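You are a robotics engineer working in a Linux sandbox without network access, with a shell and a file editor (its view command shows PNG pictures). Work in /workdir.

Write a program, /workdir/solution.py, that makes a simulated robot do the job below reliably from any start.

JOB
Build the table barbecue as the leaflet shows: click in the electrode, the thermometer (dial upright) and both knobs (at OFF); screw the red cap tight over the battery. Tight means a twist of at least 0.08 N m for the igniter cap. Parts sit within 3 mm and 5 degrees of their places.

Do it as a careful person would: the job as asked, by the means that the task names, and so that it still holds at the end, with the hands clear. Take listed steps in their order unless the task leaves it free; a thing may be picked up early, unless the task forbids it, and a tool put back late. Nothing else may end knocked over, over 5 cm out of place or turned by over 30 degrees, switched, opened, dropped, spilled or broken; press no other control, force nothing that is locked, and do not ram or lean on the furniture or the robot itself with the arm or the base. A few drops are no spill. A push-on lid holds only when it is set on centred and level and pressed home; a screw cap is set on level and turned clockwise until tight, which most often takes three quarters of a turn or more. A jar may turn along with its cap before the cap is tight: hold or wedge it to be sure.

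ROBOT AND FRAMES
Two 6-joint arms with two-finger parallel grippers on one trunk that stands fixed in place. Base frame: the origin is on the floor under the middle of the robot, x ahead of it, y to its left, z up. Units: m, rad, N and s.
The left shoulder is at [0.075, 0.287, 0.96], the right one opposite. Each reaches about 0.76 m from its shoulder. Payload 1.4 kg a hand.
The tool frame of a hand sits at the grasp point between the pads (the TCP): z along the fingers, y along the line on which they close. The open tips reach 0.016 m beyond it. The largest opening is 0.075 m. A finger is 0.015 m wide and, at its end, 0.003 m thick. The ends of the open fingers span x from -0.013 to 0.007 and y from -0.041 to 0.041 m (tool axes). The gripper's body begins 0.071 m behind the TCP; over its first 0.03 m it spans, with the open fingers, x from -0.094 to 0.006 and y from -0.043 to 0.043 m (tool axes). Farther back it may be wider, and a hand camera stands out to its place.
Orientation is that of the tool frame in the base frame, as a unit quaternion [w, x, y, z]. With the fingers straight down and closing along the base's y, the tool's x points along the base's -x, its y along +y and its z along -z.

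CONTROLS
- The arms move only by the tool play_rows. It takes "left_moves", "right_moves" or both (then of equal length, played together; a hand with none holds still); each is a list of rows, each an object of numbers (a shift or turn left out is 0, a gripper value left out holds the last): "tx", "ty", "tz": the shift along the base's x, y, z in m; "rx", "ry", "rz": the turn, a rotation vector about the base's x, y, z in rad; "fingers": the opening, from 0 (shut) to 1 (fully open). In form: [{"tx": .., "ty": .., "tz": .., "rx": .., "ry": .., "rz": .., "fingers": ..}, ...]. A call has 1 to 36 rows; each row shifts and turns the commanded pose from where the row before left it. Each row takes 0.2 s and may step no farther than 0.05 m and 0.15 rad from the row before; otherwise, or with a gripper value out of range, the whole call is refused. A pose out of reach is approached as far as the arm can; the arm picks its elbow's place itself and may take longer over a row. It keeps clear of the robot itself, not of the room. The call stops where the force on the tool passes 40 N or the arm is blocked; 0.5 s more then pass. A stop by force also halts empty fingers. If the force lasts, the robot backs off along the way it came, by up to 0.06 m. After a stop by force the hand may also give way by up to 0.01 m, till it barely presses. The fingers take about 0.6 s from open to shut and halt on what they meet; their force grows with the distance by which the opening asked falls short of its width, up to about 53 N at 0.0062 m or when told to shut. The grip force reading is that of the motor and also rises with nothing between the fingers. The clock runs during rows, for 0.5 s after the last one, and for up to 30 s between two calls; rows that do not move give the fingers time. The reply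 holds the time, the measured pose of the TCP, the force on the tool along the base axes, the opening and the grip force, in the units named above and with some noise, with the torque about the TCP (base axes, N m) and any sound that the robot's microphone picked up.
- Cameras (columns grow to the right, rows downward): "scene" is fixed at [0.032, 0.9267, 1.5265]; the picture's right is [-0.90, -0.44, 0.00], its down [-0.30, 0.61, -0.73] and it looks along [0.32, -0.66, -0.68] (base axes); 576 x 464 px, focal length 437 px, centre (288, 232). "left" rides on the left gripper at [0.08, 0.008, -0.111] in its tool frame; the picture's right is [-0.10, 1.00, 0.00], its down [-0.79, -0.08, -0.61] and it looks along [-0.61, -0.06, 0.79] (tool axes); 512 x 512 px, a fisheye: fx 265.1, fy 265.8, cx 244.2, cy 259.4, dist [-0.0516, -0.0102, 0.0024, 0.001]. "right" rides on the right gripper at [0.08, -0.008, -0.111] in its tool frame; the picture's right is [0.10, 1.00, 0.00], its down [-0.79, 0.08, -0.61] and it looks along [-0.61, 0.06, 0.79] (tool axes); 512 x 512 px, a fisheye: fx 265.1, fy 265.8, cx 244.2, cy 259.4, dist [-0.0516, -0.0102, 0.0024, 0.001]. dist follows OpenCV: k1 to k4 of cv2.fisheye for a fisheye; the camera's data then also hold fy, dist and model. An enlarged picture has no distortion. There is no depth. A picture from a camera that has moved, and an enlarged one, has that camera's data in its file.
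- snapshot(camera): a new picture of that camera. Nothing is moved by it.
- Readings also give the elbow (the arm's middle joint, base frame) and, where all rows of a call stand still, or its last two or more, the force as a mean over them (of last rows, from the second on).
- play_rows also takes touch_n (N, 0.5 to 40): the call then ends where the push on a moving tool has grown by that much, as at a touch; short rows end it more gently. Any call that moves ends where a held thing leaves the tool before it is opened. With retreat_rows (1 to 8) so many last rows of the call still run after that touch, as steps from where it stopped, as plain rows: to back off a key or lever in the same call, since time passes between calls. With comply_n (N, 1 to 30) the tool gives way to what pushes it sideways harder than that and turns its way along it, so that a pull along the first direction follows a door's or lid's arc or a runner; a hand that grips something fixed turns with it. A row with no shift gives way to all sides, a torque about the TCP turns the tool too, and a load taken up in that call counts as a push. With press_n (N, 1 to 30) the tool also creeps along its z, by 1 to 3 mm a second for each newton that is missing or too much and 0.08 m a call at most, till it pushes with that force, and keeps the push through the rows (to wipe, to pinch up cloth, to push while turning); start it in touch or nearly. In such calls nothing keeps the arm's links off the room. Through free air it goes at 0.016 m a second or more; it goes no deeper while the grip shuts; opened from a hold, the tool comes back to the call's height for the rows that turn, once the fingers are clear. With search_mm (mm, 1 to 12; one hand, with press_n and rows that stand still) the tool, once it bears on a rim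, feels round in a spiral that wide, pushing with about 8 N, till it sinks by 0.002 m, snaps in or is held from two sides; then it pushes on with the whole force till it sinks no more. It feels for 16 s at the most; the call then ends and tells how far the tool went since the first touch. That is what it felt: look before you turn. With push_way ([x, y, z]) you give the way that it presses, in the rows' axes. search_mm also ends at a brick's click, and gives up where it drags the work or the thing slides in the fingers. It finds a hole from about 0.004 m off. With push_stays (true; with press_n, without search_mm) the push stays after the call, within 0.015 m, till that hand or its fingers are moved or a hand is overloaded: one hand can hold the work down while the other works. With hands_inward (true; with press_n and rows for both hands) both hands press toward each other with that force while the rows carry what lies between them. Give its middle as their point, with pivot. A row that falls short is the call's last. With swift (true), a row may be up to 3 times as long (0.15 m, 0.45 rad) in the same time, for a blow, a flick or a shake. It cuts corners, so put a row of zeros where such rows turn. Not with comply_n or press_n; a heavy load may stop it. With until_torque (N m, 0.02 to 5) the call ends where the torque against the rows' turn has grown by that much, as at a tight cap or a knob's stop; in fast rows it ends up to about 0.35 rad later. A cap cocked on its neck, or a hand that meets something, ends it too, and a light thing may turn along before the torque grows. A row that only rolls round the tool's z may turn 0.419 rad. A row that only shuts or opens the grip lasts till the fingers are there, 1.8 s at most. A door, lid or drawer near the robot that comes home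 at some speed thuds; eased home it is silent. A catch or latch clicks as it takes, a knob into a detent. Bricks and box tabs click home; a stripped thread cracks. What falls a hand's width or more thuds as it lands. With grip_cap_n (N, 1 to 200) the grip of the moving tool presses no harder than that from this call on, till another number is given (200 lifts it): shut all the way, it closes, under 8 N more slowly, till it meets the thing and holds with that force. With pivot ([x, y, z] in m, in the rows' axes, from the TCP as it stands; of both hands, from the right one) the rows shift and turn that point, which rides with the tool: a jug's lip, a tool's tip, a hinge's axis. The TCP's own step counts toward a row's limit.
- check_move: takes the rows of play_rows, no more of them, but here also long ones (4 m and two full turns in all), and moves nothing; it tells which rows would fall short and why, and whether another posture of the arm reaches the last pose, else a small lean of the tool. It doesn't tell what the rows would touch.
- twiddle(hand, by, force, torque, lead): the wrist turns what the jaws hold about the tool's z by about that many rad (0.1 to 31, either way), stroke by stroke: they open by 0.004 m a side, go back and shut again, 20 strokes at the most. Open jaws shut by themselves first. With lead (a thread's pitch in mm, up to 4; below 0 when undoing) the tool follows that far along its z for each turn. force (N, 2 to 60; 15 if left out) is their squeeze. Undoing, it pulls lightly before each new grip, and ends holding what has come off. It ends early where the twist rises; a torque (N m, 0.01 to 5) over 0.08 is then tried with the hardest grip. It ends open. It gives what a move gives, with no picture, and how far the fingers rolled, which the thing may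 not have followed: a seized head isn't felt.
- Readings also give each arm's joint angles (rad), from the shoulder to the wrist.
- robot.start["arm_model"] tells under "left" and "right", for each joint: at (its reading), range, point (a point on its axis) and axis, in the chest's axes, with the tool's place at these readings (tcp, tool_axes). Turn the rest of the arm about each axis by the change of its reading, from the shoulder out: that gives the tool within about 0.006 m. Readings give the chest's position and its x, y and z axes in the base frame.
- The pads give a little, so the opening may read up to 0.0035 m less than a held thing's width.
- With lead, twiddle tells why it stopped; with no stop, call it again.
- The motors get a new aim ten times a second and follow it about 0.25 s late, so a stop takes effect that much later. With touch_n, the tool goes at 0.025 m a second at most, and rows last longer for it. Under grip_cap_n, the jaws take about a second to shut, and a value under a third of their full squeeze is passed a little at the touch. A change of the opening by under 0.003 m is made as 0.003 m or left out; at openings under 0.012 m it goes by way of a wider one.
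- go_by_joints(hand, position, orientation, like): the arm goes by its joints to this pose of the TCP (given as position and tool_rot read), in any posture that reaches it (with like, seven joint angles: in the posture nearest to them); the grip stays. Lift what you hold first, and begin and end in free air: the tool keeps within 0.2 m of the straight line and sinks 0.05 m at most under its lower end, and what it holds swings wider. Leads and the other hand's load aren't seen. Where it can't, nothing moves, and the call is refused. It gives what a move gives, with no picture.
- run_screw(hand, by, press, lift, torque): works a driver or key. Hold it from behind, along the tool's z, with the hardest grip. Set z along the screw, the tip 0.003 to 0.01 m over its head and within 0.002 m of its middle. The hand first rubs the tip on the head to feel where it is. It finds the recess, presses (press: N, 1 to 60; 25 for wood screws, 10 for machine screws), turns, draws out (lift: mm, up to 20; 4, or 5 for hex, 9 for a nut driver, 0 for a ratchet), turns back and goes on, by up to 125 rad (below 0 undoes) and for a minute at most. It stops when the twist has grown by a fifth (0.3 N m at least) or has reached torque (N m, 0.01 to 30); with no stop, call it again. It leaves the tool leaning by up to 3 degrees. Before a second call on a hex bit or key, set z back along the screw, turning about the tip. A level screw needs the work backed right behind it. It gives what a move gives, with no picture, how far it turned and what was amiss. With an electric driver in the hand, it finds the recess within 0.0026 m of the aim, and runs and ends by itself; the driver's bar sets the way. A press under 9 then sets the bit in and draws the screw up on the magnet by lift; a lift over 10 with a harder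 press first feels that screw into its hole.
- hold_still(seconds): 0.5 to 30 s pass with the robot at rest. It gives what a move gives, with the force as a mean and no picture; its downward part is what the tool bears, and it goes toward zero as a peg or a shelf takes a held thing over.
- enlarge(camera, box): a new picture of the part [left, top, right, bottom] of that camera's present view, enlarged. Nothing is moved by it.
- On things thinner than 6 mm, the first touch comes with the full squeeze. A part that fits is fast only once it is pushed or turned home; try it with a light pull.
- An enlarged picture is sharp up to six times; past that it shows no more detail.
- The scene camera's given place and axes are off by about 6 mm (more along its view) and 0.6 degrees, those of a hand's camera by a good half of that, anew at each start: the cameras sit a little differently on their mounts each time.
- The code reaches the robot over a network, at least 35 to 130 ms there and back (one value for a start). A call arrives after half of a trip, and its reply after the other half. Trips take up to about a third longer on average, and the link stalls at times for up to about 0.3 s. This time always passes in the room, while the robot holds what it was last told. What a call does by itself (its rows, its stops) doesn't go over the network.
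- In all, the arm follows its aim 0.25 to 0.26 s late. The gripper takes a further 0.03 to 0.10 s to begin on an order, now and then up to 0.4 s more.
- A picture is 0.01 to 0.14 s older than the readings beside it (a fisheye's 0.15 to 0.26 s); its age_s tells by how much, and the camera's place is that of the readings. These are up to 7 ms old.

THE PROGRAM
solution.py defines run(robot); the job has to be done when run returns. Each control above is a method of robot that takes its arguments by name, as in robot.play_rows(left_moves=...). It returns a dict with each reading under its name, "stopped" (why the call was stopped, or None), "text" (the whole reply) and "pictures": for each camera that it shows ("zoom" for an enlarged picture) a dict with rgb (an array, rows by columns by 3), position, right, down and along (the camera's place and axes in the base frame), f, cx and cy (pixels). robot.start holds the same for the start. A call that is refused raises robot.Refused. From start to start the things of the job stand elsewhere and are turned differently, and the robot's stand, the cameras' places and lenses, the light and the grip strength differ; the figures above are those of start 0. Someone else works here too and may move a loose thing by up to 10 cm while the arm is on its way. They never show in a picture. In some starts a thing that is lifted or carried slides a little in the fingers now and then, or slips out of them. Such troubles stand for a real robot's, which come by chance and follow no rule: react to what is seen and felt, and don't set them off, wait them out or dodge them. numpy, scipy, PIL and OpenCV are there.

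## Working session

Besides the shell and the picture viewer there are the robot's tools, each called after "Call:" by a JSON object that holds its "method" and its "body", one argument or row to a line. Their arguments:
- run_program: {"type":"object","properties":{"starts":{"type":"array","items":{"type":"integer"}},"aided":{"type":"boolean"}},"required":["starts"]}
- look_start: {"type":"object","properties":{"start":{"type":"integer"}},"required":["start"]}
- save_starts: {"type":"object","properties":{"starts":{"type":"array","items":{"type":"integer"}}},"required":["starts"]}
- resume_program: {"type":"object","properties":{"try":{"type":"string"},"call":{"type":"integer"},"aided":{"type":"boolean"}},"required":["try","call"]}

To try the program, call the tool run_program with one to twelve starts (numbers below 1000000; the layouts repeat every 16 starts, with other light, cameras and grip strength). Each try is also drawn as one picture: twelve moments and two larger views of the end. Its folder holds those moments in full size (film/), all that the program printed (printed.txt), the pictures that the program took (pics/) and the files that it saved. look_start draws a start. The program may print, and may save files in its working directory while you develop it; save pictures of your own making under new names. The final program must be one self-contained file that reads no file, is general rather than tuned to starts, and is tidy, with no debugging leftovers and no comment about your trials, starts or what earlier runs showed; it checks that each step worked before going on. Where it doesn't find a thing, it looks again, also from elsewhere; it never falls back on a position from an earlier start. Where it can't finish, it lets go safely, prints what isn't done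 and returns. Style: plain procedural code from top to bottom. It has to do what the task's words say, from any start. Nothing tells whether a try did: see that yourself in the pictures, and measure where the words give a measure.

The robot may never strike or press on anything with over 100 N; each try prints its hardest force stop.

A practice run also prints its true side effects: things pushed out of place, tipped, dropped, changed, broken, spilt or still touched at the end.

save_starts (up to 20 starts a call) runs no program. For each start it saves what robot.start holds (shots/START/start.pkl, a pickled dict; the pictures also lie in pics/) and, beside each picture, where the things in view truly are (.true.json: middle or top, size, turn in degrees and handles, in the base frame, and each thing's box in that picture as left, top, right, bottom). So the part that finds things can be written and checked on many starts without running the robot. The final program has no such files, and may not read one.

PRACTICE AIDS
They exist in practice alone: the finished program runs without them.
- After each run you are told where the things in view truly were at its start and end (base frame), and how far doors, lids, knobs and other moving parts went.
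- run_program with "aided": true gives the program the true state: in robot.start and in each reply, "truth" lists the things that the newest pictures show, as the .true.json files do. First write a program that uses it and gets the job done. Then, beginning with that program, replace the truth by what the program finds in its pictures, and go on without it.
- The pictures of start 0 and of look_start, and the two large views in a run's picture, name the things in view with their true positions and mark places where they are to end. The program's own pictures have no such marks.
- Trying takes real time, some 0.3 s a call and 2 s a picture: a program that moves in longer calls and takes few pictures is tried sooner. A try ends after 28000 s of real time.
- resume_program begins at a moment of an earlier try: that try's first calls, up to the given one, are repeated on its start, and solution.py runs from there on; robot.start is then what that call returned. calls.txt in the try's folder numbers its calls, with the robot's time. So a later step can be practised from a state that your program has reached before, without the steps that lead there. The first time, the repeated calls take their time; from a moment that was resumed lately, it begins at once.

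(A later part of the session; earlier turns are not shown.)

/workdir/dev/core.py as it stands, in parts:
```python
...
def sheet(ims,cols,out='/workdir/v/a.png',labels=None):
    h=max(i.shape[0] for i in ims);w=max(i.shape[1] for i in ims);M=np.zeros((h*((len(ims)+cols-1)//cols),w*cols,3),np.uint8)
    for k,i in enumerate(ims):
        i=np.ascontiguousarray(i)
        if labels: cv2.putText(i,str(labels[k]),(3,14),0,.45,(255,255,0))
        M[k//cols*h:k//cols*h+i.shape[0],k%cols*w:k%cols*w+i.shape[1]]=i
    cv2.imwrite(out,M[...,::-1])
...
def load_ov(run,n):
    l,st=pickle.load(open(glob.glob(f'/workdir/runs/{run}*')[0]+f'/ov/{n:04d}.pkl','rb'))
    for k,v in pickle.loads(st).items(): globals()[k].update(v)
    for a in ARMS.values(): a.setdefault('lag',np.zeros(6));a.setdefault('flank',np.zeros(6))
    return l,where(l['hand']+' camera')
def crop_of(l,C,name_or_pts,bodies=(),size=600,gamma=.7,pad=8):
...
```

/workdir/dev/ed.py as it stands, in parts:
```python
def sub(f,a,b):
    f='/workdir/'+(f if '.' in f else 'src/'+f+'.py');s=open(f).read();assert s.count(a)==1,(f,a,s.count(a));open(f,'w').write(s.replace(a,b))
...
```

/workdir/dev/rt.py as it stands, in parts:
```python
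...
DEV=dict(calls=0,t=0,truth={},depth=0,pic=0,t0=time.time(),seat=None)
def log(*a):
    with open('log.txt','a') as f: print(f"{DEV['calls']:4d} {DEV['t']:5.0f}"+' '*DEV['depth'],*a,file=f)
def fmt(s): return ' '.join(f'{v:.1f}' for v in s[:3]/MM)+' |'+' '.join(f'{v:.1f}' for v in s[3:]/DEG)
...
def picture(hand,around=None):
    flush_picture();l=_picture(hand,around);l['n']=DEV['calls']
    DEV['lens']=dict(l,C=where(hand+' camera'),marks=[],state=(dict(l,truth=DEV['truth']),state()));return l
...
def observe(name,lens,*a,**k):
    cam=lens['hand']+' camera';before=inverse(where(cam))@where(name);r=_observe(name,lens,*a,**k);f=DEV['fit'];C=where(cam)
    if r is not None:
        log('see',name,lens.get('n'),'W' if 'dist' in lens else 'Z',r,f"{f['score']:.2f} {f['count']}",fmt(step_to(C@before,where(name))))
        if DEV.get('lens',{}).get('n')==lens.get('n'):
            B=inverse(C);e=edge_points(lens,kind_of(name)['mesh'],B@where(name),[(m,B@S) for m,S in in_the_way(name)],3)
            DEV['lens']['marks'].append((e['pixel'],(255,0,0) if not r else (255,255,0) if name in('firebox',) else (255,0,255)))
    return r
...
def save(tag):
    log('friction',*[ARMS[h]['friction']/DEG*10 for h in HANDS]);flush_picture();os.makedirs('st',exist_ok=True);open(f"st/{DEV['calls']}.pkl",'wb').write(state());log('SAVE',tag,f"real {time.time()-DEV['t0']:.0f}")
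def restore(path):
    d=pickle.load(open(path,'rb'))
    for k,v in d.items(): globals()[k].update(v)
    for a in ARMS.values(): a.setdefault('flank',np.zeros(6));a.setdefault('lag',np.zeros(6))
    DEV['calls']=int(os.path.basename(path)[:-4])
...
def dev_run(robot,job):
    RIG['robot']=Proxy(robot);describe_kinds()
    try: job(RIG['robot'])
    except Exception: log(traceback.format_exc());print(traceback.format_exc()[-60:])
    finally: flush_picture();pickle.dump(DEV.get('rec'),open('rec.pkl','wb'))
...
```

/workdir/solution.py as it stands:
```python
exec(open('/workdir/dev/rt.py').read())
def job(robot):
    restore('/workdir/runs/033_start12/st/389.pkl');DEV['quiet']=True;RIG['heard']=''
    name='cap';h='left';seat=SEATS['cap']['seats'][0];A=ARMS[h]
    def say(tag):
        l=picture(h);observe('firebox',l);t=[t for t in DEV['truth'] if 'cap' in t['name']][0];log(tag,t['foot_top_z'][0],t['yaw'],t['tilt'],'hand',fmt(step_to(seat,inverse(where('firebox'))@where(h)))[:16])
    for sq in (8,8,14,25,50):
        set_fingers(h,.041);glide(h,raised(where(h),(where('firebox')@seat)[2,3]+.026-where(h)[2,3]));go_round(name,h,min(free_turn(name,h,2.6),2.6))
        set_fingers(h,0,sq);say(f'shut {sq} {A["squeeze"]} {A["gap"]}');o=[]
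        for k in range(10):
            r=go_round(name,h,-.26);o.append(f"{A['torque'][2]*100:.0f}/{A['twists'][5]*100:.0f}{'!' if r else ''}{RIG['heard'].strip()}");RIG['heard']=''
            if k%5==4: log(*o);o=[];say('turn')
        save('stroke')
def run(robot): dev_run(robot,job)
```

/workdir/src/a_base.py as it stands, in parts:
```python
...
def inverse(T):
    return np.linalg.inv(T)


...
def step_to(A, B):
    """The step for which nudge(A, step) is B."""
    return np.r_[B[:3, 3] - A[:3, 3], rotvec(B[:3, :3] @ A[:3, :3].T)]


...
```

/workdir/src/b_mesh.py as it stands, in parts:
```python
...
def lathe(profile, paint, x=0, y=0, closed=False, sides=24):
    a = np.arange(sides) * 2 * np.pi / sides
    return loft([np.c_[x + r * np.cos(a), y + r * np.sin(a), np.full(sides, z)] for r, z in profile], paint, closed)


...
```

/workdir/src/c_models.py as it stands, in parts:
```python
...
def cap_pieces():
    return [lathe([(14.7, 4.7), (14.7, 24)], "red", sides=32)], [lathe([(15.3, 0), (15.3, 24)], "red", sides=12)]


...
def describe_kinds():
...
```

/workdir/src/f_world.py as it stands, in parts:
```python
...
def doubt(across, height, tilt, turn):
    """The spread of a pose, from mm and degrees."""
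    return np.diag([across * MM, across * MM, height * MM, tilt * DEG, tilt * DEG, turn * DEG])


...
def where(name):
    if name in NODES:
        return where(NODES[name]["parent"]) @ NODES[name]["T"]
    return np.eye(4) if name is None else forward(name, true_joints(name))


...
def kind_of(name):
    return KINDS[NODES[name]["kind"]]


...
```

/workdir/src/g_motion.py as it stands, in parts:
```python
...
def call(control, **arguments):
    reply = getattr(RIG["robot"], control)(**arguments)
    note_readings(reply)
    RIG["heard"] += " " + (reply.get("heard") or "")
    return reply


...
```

```bash
cd /workdir && cat dev/rt.py dev/core.py dev/truth.py dev/fake.py dev/ed.py lg
```

```text
import glob,pickle,time,sys,json,traceback,os
for _f in sorted(glob.glob('/workdir/src/[a-z]_*.py')): exec(compile(open(_f).read(),_f,'exec'))
exec(open('/workdir/dev/truth.py').read())
np.set_printoptions(precision=1,suppress=True,linewidth=170)
DEV=dict(calls=0,t=0,truth={},depth=0,pic=0,t0=time.time(),seat=None)
def log(*a):
    with open('log.txt','a') as f: print(f"{DEV['calls']:4d} {DEV['t']:5.0f}"+' '*DEV['depth'],*a,file=f)
def fmt(s): return ' '.join(f'{v:.1f}' for v in s[:3]/MM)+' |'+' '.join(f'{v:.1f}' for v in s[3:]/DEG)
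class Proxy:
    def __init__(s,r): s.r=r;s.start=r.start;s.Refused=r.Refused
    def __getattr__(s,n):
        def f(**k):
            rep=getattr(s.r,n)(**k);DEV['calls']+=1;DEV['t']=rep.get('time_s',DEV['t']);DEV['last']=rep
            if rep.get('truth'): DEV['truth']=rep['truth']
            DEV.setdefault('rec',[]).append((DEV['calls'],n,k,{a:b for a,b in rep.items() if a not in('pictures','truth')}))
            if n not in('snapshot','enlarge'):
                h=k.get('hand') or ('left' if 'left_moves' in k else 'right');ex={a:b for a,b in k.items() if 'moves' not in a}
                odd={a:b for a,b in rep.items() if not a.startswith(('left_','right_','chest','stops so','stopped in','hardest')) and 'joints allow' not in a and a not in('text','pictures','time_s','truth') and b}
                DEV['odd']={a:str(b)[:70] for a,b in odd.items() if a!='stopped'};odd={a:str(b)[:90] for a,b in odd.items()}
                if not DEV.get('quiet'): log('.',n[:4],h[0],len(k.get(h+'_moves',[])),ex or '',np.array(rep[h+'_position'])*1000,'F',np.round(rep.get(h+'_mean force',rep[h+'_force']),1),'g',rep[h+'_finger_gap'],odd or '')
            return rep
        return f
def traced(name,show=lambda *a,**k:'',after=None):
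    g=globals();f=g[name]
    def w(*a,**k):
        log(name.upper(),show(*a,**k));DEV['depth']+=1
        try:
            r=f(*a,**k)
            if after: after(r,*a,**k)
            return r
        except Trouble as e: log('TROUBLE',name,e);raise
        finally: DEV['depth']-=1
    g[name]=w
_picture=picture
def flush_picture():
    l=DEV.pop('lens',None)
    if l is None: return
    os.makedirs('ov',exist_ok=True);C=l['C']
    im=l['rgb'].copy();sc=1.5 if 'dist' in l else 1.0
    im=cv2.resize(im,None,fx=sc,fy=sc,interpolation=cv2.INTER_CUBIC)
    for u,col in l['marks']:
        u=(u*sc).astype(int);im[u[:,1],u[:,0]]=col
    if 'dist' in l: im=im[30:560,40:710]
    cv2.imwrite(f"ov/{l['n']:04d}.png",im[...,::-1])
    pickle.dump(l['state'],open(f"ov/{l['n']:04d}.pkl",'wb'))
def state(): return pickle.dumps(dict(NODES=NODES,ARMS={h:{k:(v if k!='lens' else {a:b for a,b in v.items() if a not in('rgb','tones')}) for k,v in a.items()} for h,a in ARMS.items()},BELIEF=BELIEF,RIG={k:v for k,v in RIG.items() if k not in('robot','views')}))
def picture(hand,around=None):
    flush_picture();l=_picture(hand,around);l['n']=DEV['calls']
    DEV['lens']=dict(l,C=where(hand+' camera'),marks=[],state=(dict(l,truth=DEV['truth']),state()));return l
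_sight=sight
def sight(*a,**k):
    DEV['fit']=r=_sight(*a,**k);return r
_observe=observe
def observe(name,lens,*a,**k):
    cam=lens['hand']+' camera';before=inverse(where(cam))@where(name);r=_observe(name,lens,*a,**k);f=DEV['fit'];C=where(cam)
    if r is not None:
        log('see',name,lens.get('n'),'W' if 'dist' in lens else 'Z',r,f"{f['score']:.2f} {f['count']}",fmt(step_to(C@before,where(name))))
        if DEV.get('lens',{}).get('n')==lens.get('n'):
            B=inverse(C);e=edge_points(lens,kind_of(name)['mesh'],B@where(name),[(m,B@S) for m,S in in_the_way(name)],3)
            DEV['lens']['marks'].append((e['pixel'],(255,0,0) if not r else (255,255,0) if name in('firebox',) else (255,0,255)))
    return r
def true_rel(name,host):
    T={}
    for n in(name,host):
        c=[t for t in DEV['truth'] if truth_kind(t)==NODES[n]['kind']]
        if not c: return None
        T[n]=min((truth_pose(t) for t in c),key=lambda A:norm(A[:3,3]-(inverse(where('table'))@where(n))[:3,3]))
    return inverse(T[host])@T[name]
def tell(name,seat):
    T=true_rel(name,host_of(name))
    log('SEAT',name,'believed',fmt(seat_error(name,seat)),' true','' if T is None else f"{(T[:3,3]-seat[:3,3])/MM} tilt {tilt_of(T)/DEG:.0f} yaw {wrap(yaw_of(T)-yaw_of(seat))/DEG:.0f}")
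def save(tag):
    log('friction',*[ARMS[h]['friction']/DEG*10 for h in HANDS]);flush_picture();os.makedirs('st',exist_ok=True);open(f"st/{DEV['calls']}.pkl",'wb').write(state());log('SAVE',tag,f"real {time.time()-DEV['t0']:.0f}")
def restore(path):
    d=pickle.load(open(path,'rb'))
    for k,v in d.items(): globals()[k].update(v)
    for a in ARMS.values(): a.setdefault('flank',np.zeros(6));a.setdefault('lag',np.zeros(6))
    DEV['calls']=int(os.path.basename(path)[:-4])
traced('travel',lambda h,T,*a,**k:f'{h} {np.round(T[:3,3]*1000)} tilt {180-tilt_of(T)/DEG:.0f}')
traced('take',lambda n,p:f"{n} {p['hand']} cost {p['cost']:.1f}",lambda r,n,p:(log('held',fmt(step_to(inverse(p['tool']),NODES[n]['T']))),save('took '+n)))
traced('set_down',lambda n,h,s:f'{n} {h} {s[:3,3]*1000}',lambda r,n,*a:save('down '+n))
traced('put_in',lambda n,s:n,lambda r,n,s:(tell(n,s),save('put '+n)))
_las=look_at_seat
def look_at_seat(n,s,*a,**k): _las(n,s,*a,**k);tell(n,s)
traced('let_go',lambda n,*a:n)
def _wrap_aim(name):
    f=globals()[name]
    def w(hand,aim,points,*a,**k):
        old=DEV.get('aim');DEV['aim']=aim;c=DEV['calls'];b=offset_to(hand,aim,points);DEV['depth']+=2
        try: r=f(hand,aim,points,*a,**k)
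        finally: DEV['depth']-=2;DEV['aim']=old
        log(name,DEV['calls']-c,'calls',-b/MM,'->',-offset_to(hand,aim,points)/MM,'rot',step_to(aim,where(hand))[3:]/DEG);return r
    globals()[name]=w
_wrap_aim('home_in');_wrap_aim('lower')
_shove=shove
def shove(hand,points,move,wrist=(0,0,0)):
    DEV['quiet']=True;p=carry(where(hand),points).mean(0);_shove(hand,points,move,wrist);DEV['quiet']=False;aim=DEV.get('aim')
    log('>',move/MM,*(['w',np.array(wrist)/DEG] if any(wrist) else []),'did',(carry(where(hand),points).mean(0)-p)/MM,*(['at',-offset_to(hand,aim,points)/MM] if aim is not None else []),'F',ARMS[hand]['force'],DEV['odd'] or '')
def aided_start(robot,s):
    begin_belief(robot.start);enter_truth(all_truth(s),s,2)
    for h in HANDS: log('fingers',h,find_own_fingers(h,dict(ARMS[h]['lens'],hand=h)))
    for i,(h,x,y,turn) in enumerate([('left',-.24,0,0),('left',-.37,-.13,-.4),('left',-.36,.28,0),('left',-.22,-.02,-.9),('right',-.25,-.05,.3),('right',-.36,-.2,0),('right',-.17,-.26,0)]):
        travel(h,view_of(h,carry(where('stand'),np.array([x,y,.03])),turn));l=picture(h)
        observe('firebox',l,1,16 if i in(0,4) else 5)
        for k in('grate','hood','cap','knob','cup','tent'):
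            for n in things(k): observe(n,l)
        log('fingers',h,find_own_fingers(h,l))
    for h in HANDS: log(h,ARMS[h]['errors'][:9]/DEG,fmt(step_to(ARMS[h]['mount'],NODES[h+' camera']['T'])))
    save('survey')
def dev_run(robot,job):
    RIG['robot']=Proxy(robot);describe_kinds()
    try: job(RIG['robot'])
    except Exception: log(traceback.format_exc());print(traceback.format_exc()[-60:])
    finally: flush_picture();pickle.dump(DEV.get('rec'),open('rec.pkl','wb'))
def layout(): return int(os.getcwd().split('start')[-1].split('_')[0])%16
def restore_ov(run,n):
    l,st=pickle.load(open(glob.glob(f'/workdir/runs/{run}*')[0]+f'/ov/{n:04d}.pkl','rb'))
    for k,v in pickle.loads(st).items(): globals()[k].update(v)
    DEV['calls']=n
import os
os.environ['OPENBLAS_NUM_THREADS']='1'
import glob,pickle,time,sys,json
for _f in sorted(glob.glob('/workdir/src/[a-y]_*.py')): exec(compile(open(_f).read(),_f,'exec'))
np.set_printoptions(precision=4,suppress=True,linewidth=170)
def cpose(p): return pose(Rotation.from_matrix(np.array([p['right'],p['down'],p['along']]).T).as_matrix(),p['position'])
def draw(lens,bodies,sc=1.5,others=(),col=(255,0,255),crop=None,sp=3):
    im=cv2.resize(lens['rgb'],None,fx=sc,fy=sc,interpolation=cv2.INTER_CUBIC)
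    for i,(m,T) in enumerate(bodies):
        e=edge_points(lens,m,T,[b for j,b in enumerate(bodies) if j!=i]+list(others),sp)
        for u in e['pixel']:
            x,y=(u*sc).astype(int);im[y,x]=col
            if sc>1.4: im[y-1:y+1,x-1:x+1]=col
    return im
def sheet(ims,cols,out='/workdir/v/a.png',labels=None):
    h=max(i.shape[0] for i in ims);w=max(i.shape[1] for i in ims);M=np.zeros((h*((len(ims)+cols-1)//cols),w*cols,3),np.uint8)
    for k,i in enumerate(ims):
        i=np.ascontiguousarray(i)
        if labels: cv2.putText(i,str(labels[k]),(3,14),0,.45,(255,255,0))
        M[k//cols*h:k//cols*h+i.shape[0],k%cols*w:k%cols*w+i.shape[1]]=i
    cv2.imwrite(out,M[...,::-1])
def refine(build,p,groups,fixed=(),iters=8,scan=3.0,prior=2.0,pose_sd=(0.004,0.02),verbose=True,sp=4):
    """groups: dicts with views [(lens,C)], T, others; refines shape p and each T"""
    p=dict(p);keys=[k for k in p if k not in fixed];K=len(keys)
    for it in range(iters):
        M={}
        for arg in {v[2:] for g in groups for v in g['views']}:
            m=build(p,*arg);M[arg]=m,np.stack([(build({**p,k:p[k]+0.01},*arg)['points']-m['points'])/0.01 for k in keys],-1)
        data=[]
        for g in groups:
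            Js,Jp,pl,st=[],[],[],[]
            for lens,C,*arg in g['views']:
                m,dV=M[tuple(arg)]
                B=inverse(C);e=edge_points(lens,m,B@g['T'],[(a,B@S) for a,S in g.get('others',[])],sp)
                if len(e['P'])<5: continue
                J=pixel_motion(lens,e,C,g['T'][:3,3]);a,b=m['edges'][e['edge'],:2].T;s=e['share'][:,None,None]
                Js.append(np.einsum('ij,ijk->ik',J[:,:3]@g['T'][:3,:3],dV[a]*(1-s)+dV[b]*s));Jp.append(J)
                f=nearby_edges(lens,e,int(np.clip(np.median(norm(J[:,:3]))*scan*MM+3,6,40)),8);pl.append(f[0]);st.append(f[1])
            data.append([np.vstack(x) for x in (Js,Jp,pl,st)])
        Js=np.vstack([d[0] for d in data]);pl=np.vstack([d[2] for d in data]);st=np.vstack([d[3] for d in data])
        dp=np.zeros(K);cur=np.zeros(len(Js))
        if it<iters-2:
            for k in np.random.permutation(K):
                i=np.flatnonzero(abs(Js[:,k])>0.05)
                if len(i)<10: continue
                ts=np.linspace(-scan,scan,25)
                sc=[(st[i]*np.exp(-.5*((pl[i]-(cur[i]+Js[i,k]*t)[:,None])/1.2)**2)).max(1).mean()-0.002*t*t for t in ts]
                dp[k]=ts[np.argmax(sc)];cur+=Js[:,k]*dp[k]
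        dx=[np.zeros(6) for g in groups];W=np.diag(1/np.repeat(pose_sd,3)**2)
        for wd in (1.8,1.4,1.1,1,1):
            H=np.eye(K)/prior**2*10;r=np.zeros(K);back=[];tot=[]
            for (A,B,pl,st),x,g in zip(data,dx,groups):
                mt=st*np.exp(-.5*((pl-(A@dp+B@x)[:,None])/wd)**2);j=mt.argmax(1);w=mt[np.arange(len(j)),j];aim=pl[np.arange(len(j)),j];tot.append(w.mean())
                Hb=np.linalg.inv(B.T*w@B+g.get('W',W));AB=A.T*w@B;rb=B.T@(w*aim)
                H+=A.T*w@A-AB@Hb@AB.T;r+=A.T@(w*aim)-AB@Hb@rb;back.append((Hb,AB,rb))
            dp=np.linalg.solve(H,r);dx=[Hb@(rb-AB.T@dp) for Hb,AB,rb in back]
        for k,d in zip(keys,dp): p[k]=round(float(p[k]+d),2)
        for g,x,t in zip(groups,dx,tot): g['T']=nudge(g['T'],x);g['score']=t
        if verbose: print(it,round(np.mean(tot),3),round(min(tot),2),round(abs(dp).max(),2),end=' | ')
    print();print('dict('+','.join(f'{k}={v:g}' for k,v in p.items())+')')
    return p

def rpose(r,h): return pose(Rotation.from_quat(r[h+'_tool_rot'],scalar_first=True).as_matrix(),r[h+'_position'])
def camspread(C,T,dp=0.005,dr=0.03): return np.block([[np.eye(3)*dp,-skew(T[:3,3]-C[:3,3])*dr],[np.zeros((3,3)),np.eye(3)*dr]])

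def reset():
    NODES.clear();BELIEF['cov']=np.zeros((0,0))
    for h in HANDS: ARMS[h].clear();ARMS[h].update(errors=np.zeros(18),heading=np.zeros(6),flank=np.zeros(6),lag=np.zeros(6),force=np.zeros(3),torque=np.zeros(3),friction=FRICTION)
def read_of(h,q): return shift(*-ARMS[h]['errors'][FOOT])@forward(h,q)
def replay(l):
    h=l['hand'];ARMS[h]['gap']=l['gap'];note_pose(h,read_of(h,l['q']))
    if 'other' in l: note_pose(other(h),read_of(other(h),l['other']))
def load_ov(run,n):
    l,st=pickle.load(open(glob.glob(f'/workdir/runs/{run}*')[0]+f'/ov/{n:04d}.pkl','rb'))
    for k,v in pickle.loads(st).items(): globals()[k].update(v)
    for a in ARMS.values(): a.setdefault('lag',np.zeros(6));a.setdefault('flank',np.zeros(6))
    return l,where(l['hand']+' camera')
def crop_of(l,C,name_or_pts,bodies=(),size=600,gamma=.7,pad=8):
    u=project(l,carry(inverse(C),corners_of(name_or_pts) if isinstance(name_or_pts,str) else name_or_pts));m=(u.max(0)+u.min(0))/2;h=np.ptp(u,axis=0).max()/2+pad;s=size/2/h
    im=cv2.warpAffine(l['rgb'],np.array([[s,0,size/2-s*m[0]+s/2-.5],[0,s,size/2-s*m[1]+s/2-.5]]),(size,size),flags=cv2.INTER_CUBIC);im=(255*(im/255)**gamma).astype(np.uint8);B=inverse(C)
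    for i,(ms,T) in enumerate(bodies):
        e=edge_points(l,ms,B@T,[(a,B@S) for j,(a,S) in enumerate(bodies) if j!=i],max(5/s,1))
        for x,y in ((e['pixel']-m)*s+size/2).astype(int):
            if 0<x<size and 0<y<size: im[y-1:y+1,x-1:x+1]=(255,0,255)
    return im
ROOM={0:(.716,.203),1:(.766,.253),2:(.766,.253),3:(.766,.203),4:(.766,.203),5:(.716,.103),6:(.616,.253),7:(.716,.203),8:(.766,.203),9:(.666,.203),10:(.716,.203),11:(.716,.253),12:(.666,.253),13:(.716,.153),14:(.716,.253),15:(.716,.203)}
STAND={0:(.232,.028),1:(.257,.013),2:(.28,.02),3:(.243,-.015),4:(.261,-.03),5:(.22,.003),6:(.209,.008),7:(.287,-.02),8:(.25,.013),9:(.218,.02),10:(.222,-.018),11:(.241,.036),12:(.252,.002),13:(.248,-.026),14:(.233,.024),15:(.24,-.018)}
def all_truth(s):
    T={}
    for f in glob.glob(f'/workdir/shots/{s%16}/pics/*.true.json'):
        for t in json.load(open(f))['things']: T[t['name'],tuple(t['centre'])]=t
    return list(T.values())
def truth_kind(t): return {'tube':'burner','block':'rack'}.get(t['name'].split()[-1],t['name'].split()[-1])
def truth_pose(t):
    k=truth_kind(t);T=pose(rot_z(t['yaw']*DEG),[*t['centre'][:2],t['foot_top_z'][0]-.74])
    if k=='firebox': T=T@shift(0,.0305,0)
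    if k=='knob': T=T@shift(0,-.001,0)
    if k in('electrode','thermometer','battery'): T=pose(rot_z(t['yaw']*DEG)@rot_y(t['tilt']*DEG),np.array(t['centre'])-[0,0,.74])@shift(0,0,-t['size'][2]/2)
    elif t.get('tilt',0)>2: T=T@pose(rot_y(t['tilt']*DEG))
    return T
def enter_truth(tr,s,sd=1):
    cnt={}
    for t in tr:
        k=truth_kind(t);cnt[k]=cnt.get(k,0)+1;n=k+(f' {cnt[k]}' if k in('burner','tent','grate','knob') else '')
        set_node(n,'table',truth_pose(t),doubt(sd,.1,.05,sd),kind=k,wander=ON_TABLE if k!='firebox' else doubt(1.5,0,0,.7))
        if k=='firebox': set_node('stand','table',shift(*ROOM[s%16],0),doubt(8,0,0,.5),kind='stand',wander=doubt(0,0,0,0))
    RIG['tabletop']=np.array(ROOM[s%16])+[(x,y) for x in(-.485,.06) for y in(-.49,.49)]
# kinematic stand-in for the robot: checks plans and routes offline
import os;os.environ['OPENBLAS_NUM_THREADS']='1'
os.makedirs('/tmp/fake',exist_ok=True)
exec(open('/workdir/dev/rt.py').read())
class Fake:
    Refused=Exception
    def __init__(s,st): s.start=st;s.t=0;s.T={h:pose(Rotation.from_quat(st[h+'_tool_rot'],scalar_first=True).as_matrix(),st[h+'_position']) for h in HANDS};s.g={h:.075 for h in HANDS};s.low=(1,'')
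    def play_rows(s,left_moves=(),right_moves=(),**o):
        stop=None
        for h,rows in zip(HANDS,(left_moves,right_moves)):
            for r in rows:
                st=np.array([r.get(k,0) for k in('tx','ty','tz','rx','ry','rz')]);assert norm(st[:3])<=.05 and norm(st[3:])<=.15
                s.T[h]=nudge(s.T[h],st);s.t+=.2
                if 'fingers' in r: s.g[h]=r['fingers']*.075 or DEV['width']
                if joint_room(joints_for(h,s.T[h]))<0: print('LIMIT',h,joints_for(h,s.T[h]))
        rep=dict(stopped=stop,time_s=s.t,heard='snap' if 'press_n' in o else None)
        for h in HANDS:
            rep.update({h+'_position':s.T[h][:3,3],h+'_tool_rot':Rotation.from_matrix(s.T[h][:3,:3]).as_quat(scalar_first=True),h+'_joint angles':np.insert(joints_for(h,s.T[h]),2,0),h+'_finger_gap':s.g[h],h+'_force':[0,0,0],h+'_wrist_torque':[0,0,0],h+'_gripper_force':0})
        return rep
FRICTION[:]=1e-9;BACKLASH[:]=0
def picture(h,around=None): return dict(hand=h)
def observe(*a,**k): return True
def save(t): pass
def tell(*a): pass
_take=take
def take(n,p): DEV['width']=p['width'];DEV['w']+=p['hand'][0];_take(n,p)
def fake_start(s):
    os.chdir('/tmp/fake');open('log.txt','w');st=pickle.load(open(f'/workdir/shots/{s}/start.pkl','rb'));RIG['robot']=Proxy(Fake(st));NODES.clear();BELIEF['cov']=np.zeros((0,0));begin_belief(st);enter_truth(all_truth(s),s)
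if __name__=='__main__':
    describe_kinds();only=[a for a in sys.argv[1:] if not a.isdigit()]
    for s in [int(a) for a in sys.argv[1:] if a.isdigit()]:
        fake_start(s);o=[]
        for k in SEATS:
            for n,seat in zip(things(k),SEATS[k]['seats']):
                t=time.time();DEV['w']=''
                try:
                    if not only or k in only: fit_part(n,[seat]);o.append(f"{n[:3]}:{DEV['w']}"+(f'({time.time()-t:.0f}s)' if time.time()-t>15 else ''))
                except Trouble as e: o.append(f"{n}:{DEV['w']} **{e}**")
                set_node(n,host_of(n),seat,SEATED)
        print(s,' '.join(o),f"robot {DEV['t']:.0f}s",flush=True)
def sub(f,a,b):
    f='/workdir/'+(f if '.' in f else 'src/'+f+'.py');s=open(f).read();assert s.count(a)==1,(f,a,s.count(a));open(f,'w').write(s.replace(a,b))
def redef(f,name,text):
    """replace a top-level def by new text"""
    import re
    f='/workdir/'+(f if '.' in f else 'src/'+f+'.py');s=open(f).read();m=re.search(r'^def '+name+r'\(.*?(?=^\S|\Z)',s,re.S|re.M);assert m,name
    tail='\n\n\n' if m.end()<len(s) else '\n\n\n'
    open(f,'w').write(s[:m.start()]+(text.strip('\n')+tail if text.strip() else '')+s[m.end():])
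#!/bin/bash
# lg RUN [from] [to] : condensed log
f=$(ls -d /workdir/runs/$1*|head -1)/log.txt
awk -v a=${2:-0} -v b=${3:-99999} '($1+0>=a && $1+0<=b) || $1 !~ /^[0-9]+$/' $f | sed 's/  */ /g; s/\[ /[/g; s/ \]/]/g' | cut -c1-${W:-150}
```

```bash
cd /workdir && ./lg 034_start12 426 452 | cut -c1-150; python - <<'E'
import pickle,numpy as np
np.set_printoptions(precision=2,suppress=True,linewidth=170)
rec=pickle.load(open('/workdir/runs/034_start12/rec.pkl','rb'))
for c,n,k,r in rec:
    if 440<=c<=450 and n=='play_rows':
        print(c,len(k['left_moves']),np.array(r['left_position'])*1000,r.get('left_mean force',r['left_force']),r['left_wrist_torque'],r['left_finger_gap'],r['left_gripper_force'],r['stopped'],r.get('heard'))
E
```

```text
 428 562 see firebox 428 W True 0.74 540 0.5 -0.1 0.3 |-0.0 -0.1 0.1
 428 562 shut 14 14.1 0.0284 0.836 -36.0 0 hand -2.7 3.4 25.8 |-
 433 571 4/2 5/4 3/2 6/7 4/3
 434 571 see firebox 434 W True 0.73 561 -0.1 -1.8 0.1 |-0.2 0.0 -0.3
 434 571 turn 0.836 -111.0 0 hand 3.6 3.5 25.5 |-8
 439 579 7/-4 4/-7 3/-3 7/-6 5/-7
 440 579 see firebox 440 W True 0.64 565 -0.6 0.4 -0.3 |0.1 0.1 0.0
 440 579 turn 0.835 174.0 0 hand 4.7 -2.4 25.9 |3
 440 579 friction [0.6 2.7 0.6 5. 4.2 4.5] [1.1 2.7 0.8 5. 4.2 4.5]
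 440 579 SAVE stroke real 113
 445 589 see firebox 445 W True 0.75 556 0.8 -1.0 0.6 |-0.2 -0.1 -0.0
 445 589 shut 25 22.0 0.0277 0.835 173.0 0 hand -2.9 7.3 26.6 |-
 450 598 1/-6 17/14 -2/-4! 3/-5 2/-6
 451 598 see firebox 451 W True 0.70 602 -1.0 -1.0 -0.5 |-0.1 0.2 -0.2
 451 598 turn 0.835 140.0 0 hand 16.5 13.0 27.4 |
441 2 [317.9 264.9 856.3] [1.04, -0.32, -1.24] [-0.03, -0.05, 0.02] 0.0407 0.0 None None
442 2 [317.5 264.9 857.1] [0.9, -0.6, -2.1] [0.0, 0.02, 0.01] 0.0407 0.1 None None
443 29 [334.6 265.7 859.6] [2.05, -0.47, -0.13] [-0.02, 0.02, -0.01] 0.0407 0.1 None None
444 2 [333.2 269.  859.2] [0.51, 0.97, -0.38] [-0.1, -0.01, -0.05] 0.0277 22.0 None None
446 6 [333.8 266.6 858.2] [-2.14, 1.61, 3.28] [0.05, 0.01, 0.01] 0.0274 20.2 None None
447 5 [334.2 264.4 858.3] [-1.56, 0.82, 0.27] [0.19, 0.0, 0.17] 0.027 22.6 None None
448 5 [341.5 257.7 858.6] [0.75, 0.23, -0.21] [-0.04, -0.01, -0.02] 0.0 28.0 stopped in row 5 (left hand): the held thing left the tool; the commanded pose is now the measured one None
449 5 [339.8 254.1 859.1] [2.77, -0.05, -0.39] [0.0, 0.02, 0.03] 0.0 28.1 None None
450 5 [334.9 249.6 858.6] [2.23, -0.3, -0.11] [0.02, -0.03, 0.02] 0.0 28.8 None None
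```

```bash
cd /workdir && ls runs/033_start12/st runs/032*/st runs/031*/st; ./lg 033_start12 | grep -vE 'friction|^ ?[0-9]+ [0-9]+ >' | cut -c1-170 | head -50; ls runs/034_start12; cat runs/034_start12/printed.txt | head -20
```

```text
runs/031_start12/st:
257.pkl

runs/032_start12/st:
271.pkl
288.pkl
313.pkl

runs/033_start12/st:
332.pkl
351.pkl
370.pkl
389.pkl
 316 395 see firebox 316 W True 0.69 623 1.0 1.6 0.5 |0.2 -0.1 0.2
 316 395 back [0.325, 0.268, 0.852] 140.0 0 hand 2.2 1.8 27.2 |17
 318 397 see firebox 318 W True 0.67 616 -0.6 -0.1 -0.4 |-0.0 0.1 0.0
 318 397 shut [0.325, 0.268, 0.852] 139.0 0 hand 1.0 -0.4 27.3 |1
 319 399 0 None F [-1.2 1.2 3.] M [-7. -8. 6.] tw [33. 3. -2.] snap
 320 399 see firebox 320 W True 0.70 549 0.0 -0.1 0.0 |0.0 -0.0 -0.0
 320 399 turn [0.325, 0.268, 0.852] 125.0 0 hand 1.3 -1.0 27.8 |1
 321 401 1 None F [-1.2 1. 2.5] M [0. 1. 4.] tw [42. 10. -2.] snap
 322 402 2 None F [-1.5 1.5 2.6] M [-2. -2. 2.] tw [49. 18. -5.] snap
 323 404 3 None F [0.2 0.3 -0.] M [-3. 4. 4.] tw [0. 2. 2.] snap
 324 404 see firebox 324 W True 0.74 470 0.7 -0.8 0.4 |-0.0 -0.1 -0.2
 324 404 turn [0.325, 0.268, 0.851] 80.0 0 hand 1.0 -1.1 27.1 |1
 325 406 4 None F [1.1 1.1 1.2] M [-17. 10. 8.] tw [-9. 3. 1.] snap
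 326 407 5 None F [2. -0.1 2.6] M [4. 2. 3.] tw [-32. 12. -2.] snap
 327 409 6 None F [2.4 -0.2 2.1] M [-1. 5. 5.] tw [-45. 9. -3.] snap
 328 409 see firebox 328 W True 0.70 630 0.2 -1.0 0.2 |-0.1 -0.0 -0.2
 328 409 turn [0.325, 0.268, 0.851] 36.0 0 hand 0.8 -1.0 26.8 |6
 329 410 7 None F [1.3 -0.4 0.8] M [5. 2. 3.] tw [-27. 6. -2.] snap
 330 412 8 None F [1.6 -0.8 0.7] M [5. -3. 4.] tw [-43. 2. -3.] snap
 331 414 9 None F [2. -1.3 1.9] M [6. 12. 2.] tw [-41. -2. -8.] snap
 332 414 see firebox 332 W True 0.68 602 0.1 -0.7 0.2 |-0.0 -0.0 -0.1
 332 414 turn [0.325, 0.268, 0.851] -9.0 0 hand 0.1 -0.9 26.6 |0
 332 414 SAVE stroke real 55
 335 421 see firebox 335 W True 0.71 549 -0.1 0.8 -0.1 |0.1 0.0 0.2
 335 421 back [0.325, 0.268, 0.851] -9.0 0 hand 2.9 -1.6 26.4 |1
 337 423 see firebox 337 W True 0.72 533 0.1 -0.1 0.1 |-0.0 -0.0 0.0
 337 423 shut [0.325, 0.268, 0.851] -9.0 0 hand 2.2 -2.6 26.2 |1
 338 425 0 None F [-2. -0.7 1.1] M [-1. -3. 7.] tw [49. -16. 7.] snap
 339 425 see firebox 339 W True 0.76 517 -0.9 -0.3 -0.5 |0.0 0.1 -0.1
 339 425 turn [0.325, 0.268, 0.851] -23.0 0 hand 1.7 -2.9 26.2 |1
 340 427 1 None F [-1.7 -0.3 1.6] M [1. -8. 3.] tw [40. -7. 4.] snap
 341 428 2 None F [1.9 0.5 -0.2] M [-18. 10. 4.] tw [-38. -7. -1.] snap
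 342 430 3 None F [0.7 -0.3 0.4] M [-2. -7. 3.] tw [-22. -3. 3.] snap
 343 430 see firebox 343 W True 0.75 520 0.4 -0.3 0.3 |0.0 -0.1 -0.2
 343 430 turn [0.325, 0.268, 0.851] -67.0 0 hand -0.1 -3.0 25.6 |
 344 432 4 None F [1.9 -0.6 -0.1] M [-10. 12. 4.] tw [-39. -16. -0.] snap
 345 433 5 None F [1.7 -1. 0.7] M [-4. 10. 5.] tw [-34. -13. 1.] snap
 346 435 6 None F [1.6 -0.7 1.9] M [-9. 22. 3.] tw [-17. -13. -3.] snap
 347 435 see firebox 347 W True 0.70 679 0.2 -0.3 0.2 |0.0 -0.0 -0.2
 347 435 turn [0.325, 0.268, 0.851] -112.0 0 hand -1.9 -2.0 25.4 |
 348 437 7 None F [2.1 -1.7 2.1] M [-6. 26. 4.] tw [-33. -22. -5.] snap
 349 438 8 None F [1.3 -1.7 4.6] M [-7. 12. 3.] tw [-32. -12. -5.] snap
 350 440 9 None F [0.6 -1.8 4.8] M [-2. 12. 7.] tw [-19. -12. 1.] snap
 351 440 see firebox 351 W True 0.69 664 0.1 -0.5 0.1 |-0.1 -0.0 -0.0
 351 440 turn [0.325, 0.268, 0.85] -158.0 0 hand -2.5 0.1 24.9 |3
 351 440 SAVE stroke real 71
 354 449 see firebox 354 W True 0.70 552 0.2 1.0 0.1 |0.1 -0.0 0.2
 354 449 back [0.325, 0.268, 0.85] -158.0 0 hand 2.6 -1.2 24.3 |1
 356 451 see firebox 356 W True 0.71 533 -0.5 0.1 -0.3 |0.0 0.1 0.0
 356 451 shut [0.325, 0.268, 0.85] -158.0 0 hand 1.9 -2.2 24.3 |1
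calls.txt
film
film.png
log.txt
ov
pics
printed.txt
rec.pkl
solution.py
st
```

```bash
cd /workdir && cat runs/033_start12/solution.py | head -30; ./lg 032_start12 258 320 | grep -vE 'friction| > ' | cut -c1-170 | tail -22
```

```text
exec(open('/workdir/dev/rt.py').read())
def job(robot):
    restore('/workdir/runs/032_start12/st/313.pkl');DEV['quiet']=True
    name='cap';h='left';seat=SEATS['cap']['seats'][0];A=ARMS[h]
    def say(tag):
        l=picture(h);observe('firebox',l);t=[t for t in DEV['truth'] if 'cap' in t['name']][0];log(tag,t['centre'],t['yaw'],t['tilt'],'hand',fmt(step_to(seat,inverse(where('firebox'))@where(h)))[:16])
    set_node('cap','firebox',raised(seat,.006),SEATED,wander=SEATED)
    for stroke in range(4):
        set_fingers(h,.041);go_round(name,h,min(free_turn(name,h,2.6),2.6));say('back')
        set_fingers(h,0,20);say('shut')
        for k in range(10):
            r=go_round(name,h,-.26,.0001)
            log(k,r,'F',A['force'],'M',np.round(A['torque']*100),'tw',np.round(A['twists'][3:]*100),RIG['heard'].strip())
            if k%3==0: say('turn')
        save('stroke')
def run(robot): dev_run(robot,job)
 293 366 SEAT cap believed 3.6 2.2 34.6 |0.1 -0.1 0.1 true [3.7 3.5 38.] tilt 0 yaw 0
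 294 368 home_in 1 calls [1.9 -3.8 2.5] -> [0.4 -0.1 -0.1] rot [-0. 0.1 0.8]
 295 368 see firebox 295 W True 0.55 760 -0.5 0.3 -0.2 |0.0 0.1 0.0
 295 368 see cap 295 W True 0.74 107 -0.1 -0.2 -0.4 |-0.0 -0.0 -0.0
 295 368 SEAT cap believed 0.4 0.7 31.5 |-0.0 -0.1 0.8 true [0.9 1.2 35.] tilt 0 yaw 0
 295 368 home_in 0 calls [0.7 -0.4 -0.5] -> [0.7 -0.4 -0.5] rot [-0.1 0.1 0.8]
 296 370 . play l 4 [324.6 271.4 876.4] F [-0.4 -0.1 0.7] g 0.0288 
 297 370 see firebox 297 W True 0.58 742 -0.2 0.0 0.0 |0.0 0.0 -0.0
 298 370 see cap 298 Z True 0.68 159 0.0 0.0 0.0 |0.1 0.0 -0.1
 298 370 SEAT cap believed -0.6 0.7 23.8 |-0.1 0.0 0.1 true [-0.1 1.1 27.] tilt 0 yaw 0
 300 373 home_in 2 calls [0.8 0.5 -0.2] -> [-0.5 0.2 0.1] rot [0.1 -0.1 -0.2]
 301 373 see firebox 301 W True 0.63 736 -0.1 -0.0 0.1 |0.0 0.0 -0.0
 301 373 see cap 301 W True 0.80 108 -0.0 -0.1 -0.2 |0.0 -0.0 -0.0
 301 373 SEAT cap believed -0.1 -0.5 23.8 |0.1 0.1 -0.1 true [-0. 0.1 28.] tilt 0 yaw 0
 301 373 home_in 0 calls [-0.5 0.1 -0.2] -> [-0.5 0.1 -0.2] rot [0.1 -0.1 -0.1]
 311 385 lower 10 calls [-0.5 0.1 27.8] -> [-0.6 -0.1 7.9] rot [0.2 -0.1 -0.4]
 312 385 see firebox 312 W True 0.65 665 0.3 -0.6 0.4 |-0.1 -0.1 -0.1
 313 385 see cap 313 Z True 0.68 157 -0.0 -0.1 0.1 |-0.1 0.0 -0.0
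 313 385 SEAT cap believed -0.1 -0.8 3.7 |-0.0 0.1 -0.3 true [1. 0.2 8.] tilt 0 yaw -5
 313 385 SAVE on real 54
 313 385 [{'name': 'igniter cap', 'centre': [0.325, 0.268, 0.852], 'size': [0.03, 0.03, 0.024], 'yaw': 140.0, 'tilt': 0, 'foot_top_z': [0.84, 0.864]}]
 313 385 -0.5432098765432098 3.654320987654321
```

```bash
cd /workdir && cat > dev/t30.py <<'E'
exec(open('/workdir/dev/core.py').read());describe_kinds()
import re
ims=[]
for run,n in (('032',298),('032',313),('032',301)):
    l,C=load_ov(run,n);ims.append(crop_of(l,C,'cap',[(kind_of('cap')['mesh'],where('cap'))],330))
fs=sorted(glob.glob('/workdir/runs/032*/ov/*.pkl'));print([f[-8:-4] for f in fs])
for n in [int(f[-8:-4]) for f in fs]:
    l,C=load_ov('032',n)
    if 'dist' not in l and n>271 and n<290 and len(ims)<6: ims.append(crop_of(l,C,'cap',[(kind_of('cap')['mesh'],where('cap'))],330));print(n,NODES['cap']['parent'])
sheet(ims,3)
E
rm -f v/a.png; python dev/t30.py; ./lg 032_start12 272 292 | grep -E 'cap|held' | cut -c1-140
```

```text
['0260', '0271', '0275', '0276', '0279', '0288', '0292', '0293', '0295', '0297', '0298', '0301', '0312', '0313']
276 table
279 table
288 left
 275 344 see cap 275 W True 0.77 111 0.7 -2.8 -1.0 |-0.2 0.3 -1.1
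 276 344 see cap 276 Z True 0.78 173 -1.2 0.5 -1.1 |0.0 0.6 -0.7
 279 346 see cap 279 Z True 0.78 174 -0.6 0.5 -0.6 |0.0 0.3 -0.0
 285 354 . play l 2 {'grip_cap_n': 20} [292. -40.9 758.5] F [-0.5 0.4 1.1] g 0.0288 
 288 357 see cap 288 Z True 0.67 160 -0.3 -0.1 -0.2 |-0.0 0.6 0.5
 288 357 held -0.4 0.0 -1.0 |0.1 -0.5 -0.5
 288 357 SAVE took cap real 33
```

View /workdir/v/a.png

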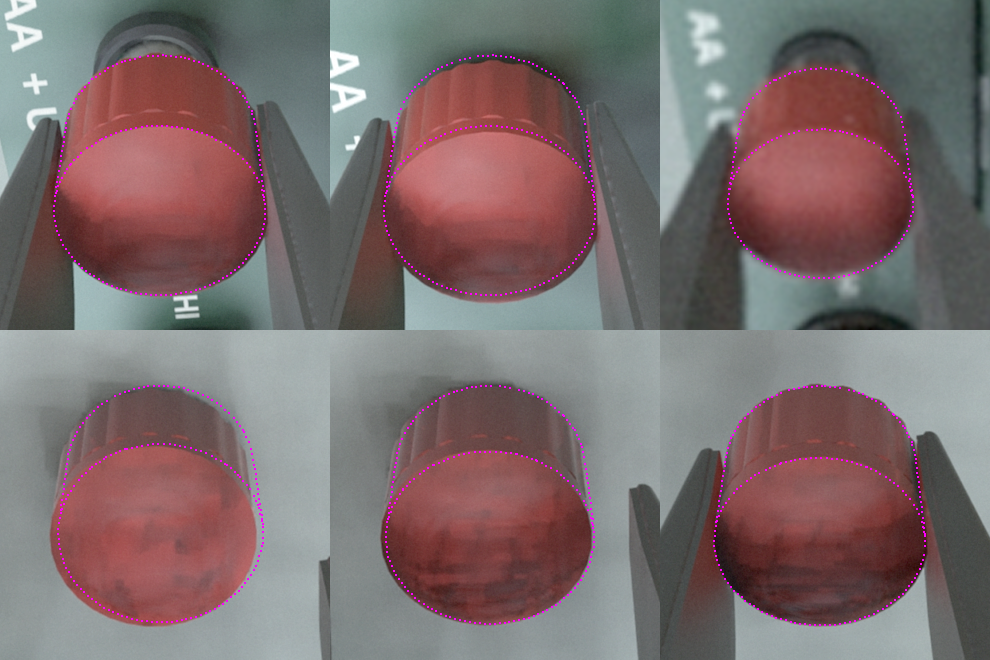

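```bash
cd /workdir && cat dev/cal.py | cut -c1-260; cat > dev/t31.py <<'E'
exec(open('/workdir/dev/core.py').read());describe_kinds()
np.set_printoptions(precision=1)
res={}
for f in sorted(glob.glob('/workdir/dev/cal*.pkl')):
    d=pickle.load(open(f,'rb'))
    if f.endswith('16.pkl'): print(d.keys(),type(d['things']),list(d['things'].items())[:1] if isinstance(d['things'],dict) else d['things'][:1],d['views'][0].keys(),d['views'][0]['lens'].keys(),d['views'][0]['hands'])
E
python dev/t31.py
```

```text
exec(open('/workdir/dev/core.py').read());exec(open('/workdir/dev/truth.py').read())
describe_kinds()
for S in map(int,sys.argv[1:]):
    D=pickle.load(open(f'runs/019_start{S}/survey.pkl','rb'));reset();begin_belief(D['start'])
    tr={}
    for t in D['truth']:
        if t['name'].split()[-1] in 'firebox cup tube tent grate battery hood electrode knob cap thermometer block'.split(): tr[t['name'],tuple(np.round(t['centre'],2))]=t
    enter_truth(tr.values(),S,.7);o=[]
    for n in things(): NODES[n]['wander']=doubt(0,0,0,0)
    for h in HANDS: find_own_fingers(h,dict(ARMS[h]['lens'],hand=h))
    rng=np.random.default_rng(0)
    for i,l in enumerate(D['pics']):
        replay(l);cam=l['hand']+' camera'
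        if i in(0,5):
            sp=spread_against('firebox',cam);t=time.time()
            R=[fit([(l,where(cam))],KINDS['firebox']['mesh'],nudge(where('firebox'),sp@rng.standard_normal(6)*(k>0)),sp*.7,in_the_way('firebox'),5) for k in range(16)]
            R.sort(key=lambda r:-r['score']);o.append(str(np.round([r['score']*100 for r in R]).astype(int))+f'{time.time()-t:.0f}s')
            take_fit('firebox',cam,R[0])
        for k in('firebox','cap','cup','hood','rack','knob','tent','burner','grate','stand'):
            for n in things(k): observe(n,l)
        find_own_fingers(l['hand'],l)
    out=[]
    for l in D['pics']:
        replay(l);cam=l['hand']+' camera'
        for k in('firebox','cap','cup','hood','rack','knob','tent','burner','grate'):
            for n in things(k): observe(n,l)
        l.pop('tones',None);out.append(dict(lens=l,C=where(cam),hands=[(ARMS[h]['gap'],where(h)) for h in HANDS]))
    pickle.dump(dict(views=out,things={n:(NODES[n]['kind'],where(n)) for n in things()},table=table_height(),start=D['start']),open(f'dev/cal{S}.pkl','wb'))
    print(S,len(things()),*o,'\n   ',*[f"{np.round(ARMS[h]['errors'][:9]/DEG,1)} {np.round(step_to(rpose(D['start'],h),forward(h,(q0:=joints_for(h,shift(*ARMS[h]['errors'][FOOT])@rpose(D['start'],h)))+joint_errors(h,q0)[0]))[:3]/MM)}" for h in HANDS],flush=Tru
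dict_keys(['views', 'things', 'table', 'start']) <class 'dict'> [('firebox', ('firebox', array([[-0.1,  1. , -0. ,  0.5],
       [-1. , -0.1, -0. ,  0.2],
       [-0. ,  0. ,  1. ,  0.7],
       [ 0. ,  0. ,  0. ,  1. ]])))] dict_keys(['lens', 'C', 'hands']) dict_keys(['position', 'right', 'down', 'along', 'f', 'cx', 'cy', 'fy', 'dist', 'model', 'age_s', 'rgb', 'hand', 'q', 'gap', 'n', 'other']) [(0.075, array([[-1. ,  0.2,  0.1,  0.5],
       [ 0.2,  1. ,  0. ,  0.2],
       [-0.1,  0. , -1. ,  1. ],
       [ 0. ,  0. ,  0. ,  1. ]])), (0.075, array([[-0.6,  0.8,  0.1,  0.2],
       [ 0.8,  0.6, -0.1, -0.5],
       [-0.1,  0. , -1. ,  0.9],
       [ 0. ,  0. ,  0. ,  1. ]]))]
```

```bash
cd /workdir && cat > dev/t31.py <<'E'
exec(open('/workdir/dev/core.py').read());describe_kinds()
np.set_printoptions(precision=1)
res={}
for f in sorted(glob.glob('/workdir/dev/cal*.pkl')):
    d=pickle.load(open(f,'rb'));views=[(v['lens'],v['C']) for v in d['views']]
    for n,(k,T) in d['things'].items():
        if k in('stand',): continue
        oth=[(KINDS[k2]['mesh'],T2) for n2,(k2,T2) in d['things'].items() if n2!=n]
        r=fit(views,KINDS[k]['mesh'],T,doubt(2,4,0.01,2),oth,4)
        res.setdefault(k,[]).append((round((r['T'][2,3]-T[2,3])/MM,1),round(r['score'],2)))
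for k,v in res.items(): v=np.array(v);print(k,np.median(v[:,0]),np.std(v[:,0]).round(1),np.median(v[:,1]),v[:12,0])
E
time python dev/t31.py
```

```text
firebox 0.6499999999999999 0.2 0.565 [0.8 0.6 0.6 1.  0.2 0.7 0.7 0.5 0.7 0.8 0.6 0.5]
cup -0.5 0.2 0.71 [-1.1 -0.5 -0.5 -0.2 -0.7 -0.3 -0.5 -0.7 -0.4 -0.4 -0.6 -0.4]
burner -0.3 0.7 0.5700000000000001 [-0.3 -0.1 -0.4 -1.  -0.5 -0.1  0.4 -0.1 -0.  -0.3 -0.6 -1.3]
tent 0.1 0.2 0.665 [-0.   0.2  0.1 -0.2  0.1 -0.4 -0.2  0.2 -0.1 -0.   0.5  0.5]
grate 0.55 2.8 0.55 [ 0.3  6.9  0.3  1.7 -0.4  5.6  0.3  0.6  0.5  0.7  1.1  0.6]
battery 1.6 1.0 0.64 [0.2 1.6 2.7 1.4 1.3 3.8 1.6 1.7 2.5 3.1 1.5 0.8]
hood -1.4 0.5 0.52 [-1.4 -1.  -1.1 -1.  -1.7 -2.5 -1.6 -0.9 -2.  -1.8 -1.4 -1. ]
electrode 1.15 0.6 0.685 [2.2 1.3 1.7 1.5 0.5 2.2 1.1 0.7 0.5 0.4 0.9 1.2]
knob 0.75 0.7 0.71 [ 0.6 -2.1  0.7  1.3  1.6  1.7  1.2  0.9  1.   0.8  1.6  1.1]
cap -1.7999999999999998 1.0 0.71 [-1.6  0.7 -1.9 -2.2 -0.9 -1.9 -1.  -1.4 -3.3 -1.7 -2.8 -2.8]
thermometer 0.5 2.5 0.54 [ 2.1 -0.6  0.3  1.9  0.3 -0.2  6.   2.8  0.2  2.2 -5.1  0.7]
rack 3.7 0.0 0.1 [3.7]
real	0m34.917s
user	0m34.585s
sys	0m0.127s
```

```bash
cd /workdir && python - <<'E'
exec(open('dev/ed.py').read())
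sub('c_models','[lathe([(14.7, 4.7), (14.7, 24)], "red", sides=32)]','[lathe([(14.7, 1.5), (14.7, 21.3)], "red", sides=32)]')
E
cat > solution.py <<'E'
exec(open('/workdir/dev/rt.py').read())
def job(robot):
    restore('/workdir/runs/032_start12/st/313.pkl');DEV['quiet']=True;RIG['heard']=''
    name='cap';h='left';seat=SEATS['cap']['seats'][0];A=ARMS[h]
    def say(tag):
        l=picture(h);observe('firebox',l);t=[t for t in DEV['truth'] if 'cap' in t['name']][0];f=[t for t in DEV['truth'] if 'firebox' in t['name']][0]
        log(tag,t['foot_top_z'][0],t['yaw'],t['tilt'],f['centre'],f['yaw'],'hand',fmt(step_to(seat,inverse(where('firebox'))@where(h))))
    say('start')
    for by,tq in ((3,.15),(20,.15),(3,.15),(3,.3),(3,.5),(3,.8)):
        r=call('twiddle',hand=h,by=by,force=15,torque=tq,lead=2)
        log({a:b for a,b in r.items() if not a.startswith(('right','chest','left_j','left_e','left_tool')) and a not in('pictures','truth','text')});say('tw')
        save('tw')
def run(robot): dev_run(robot,job)
E
```

```text
(no output)
```

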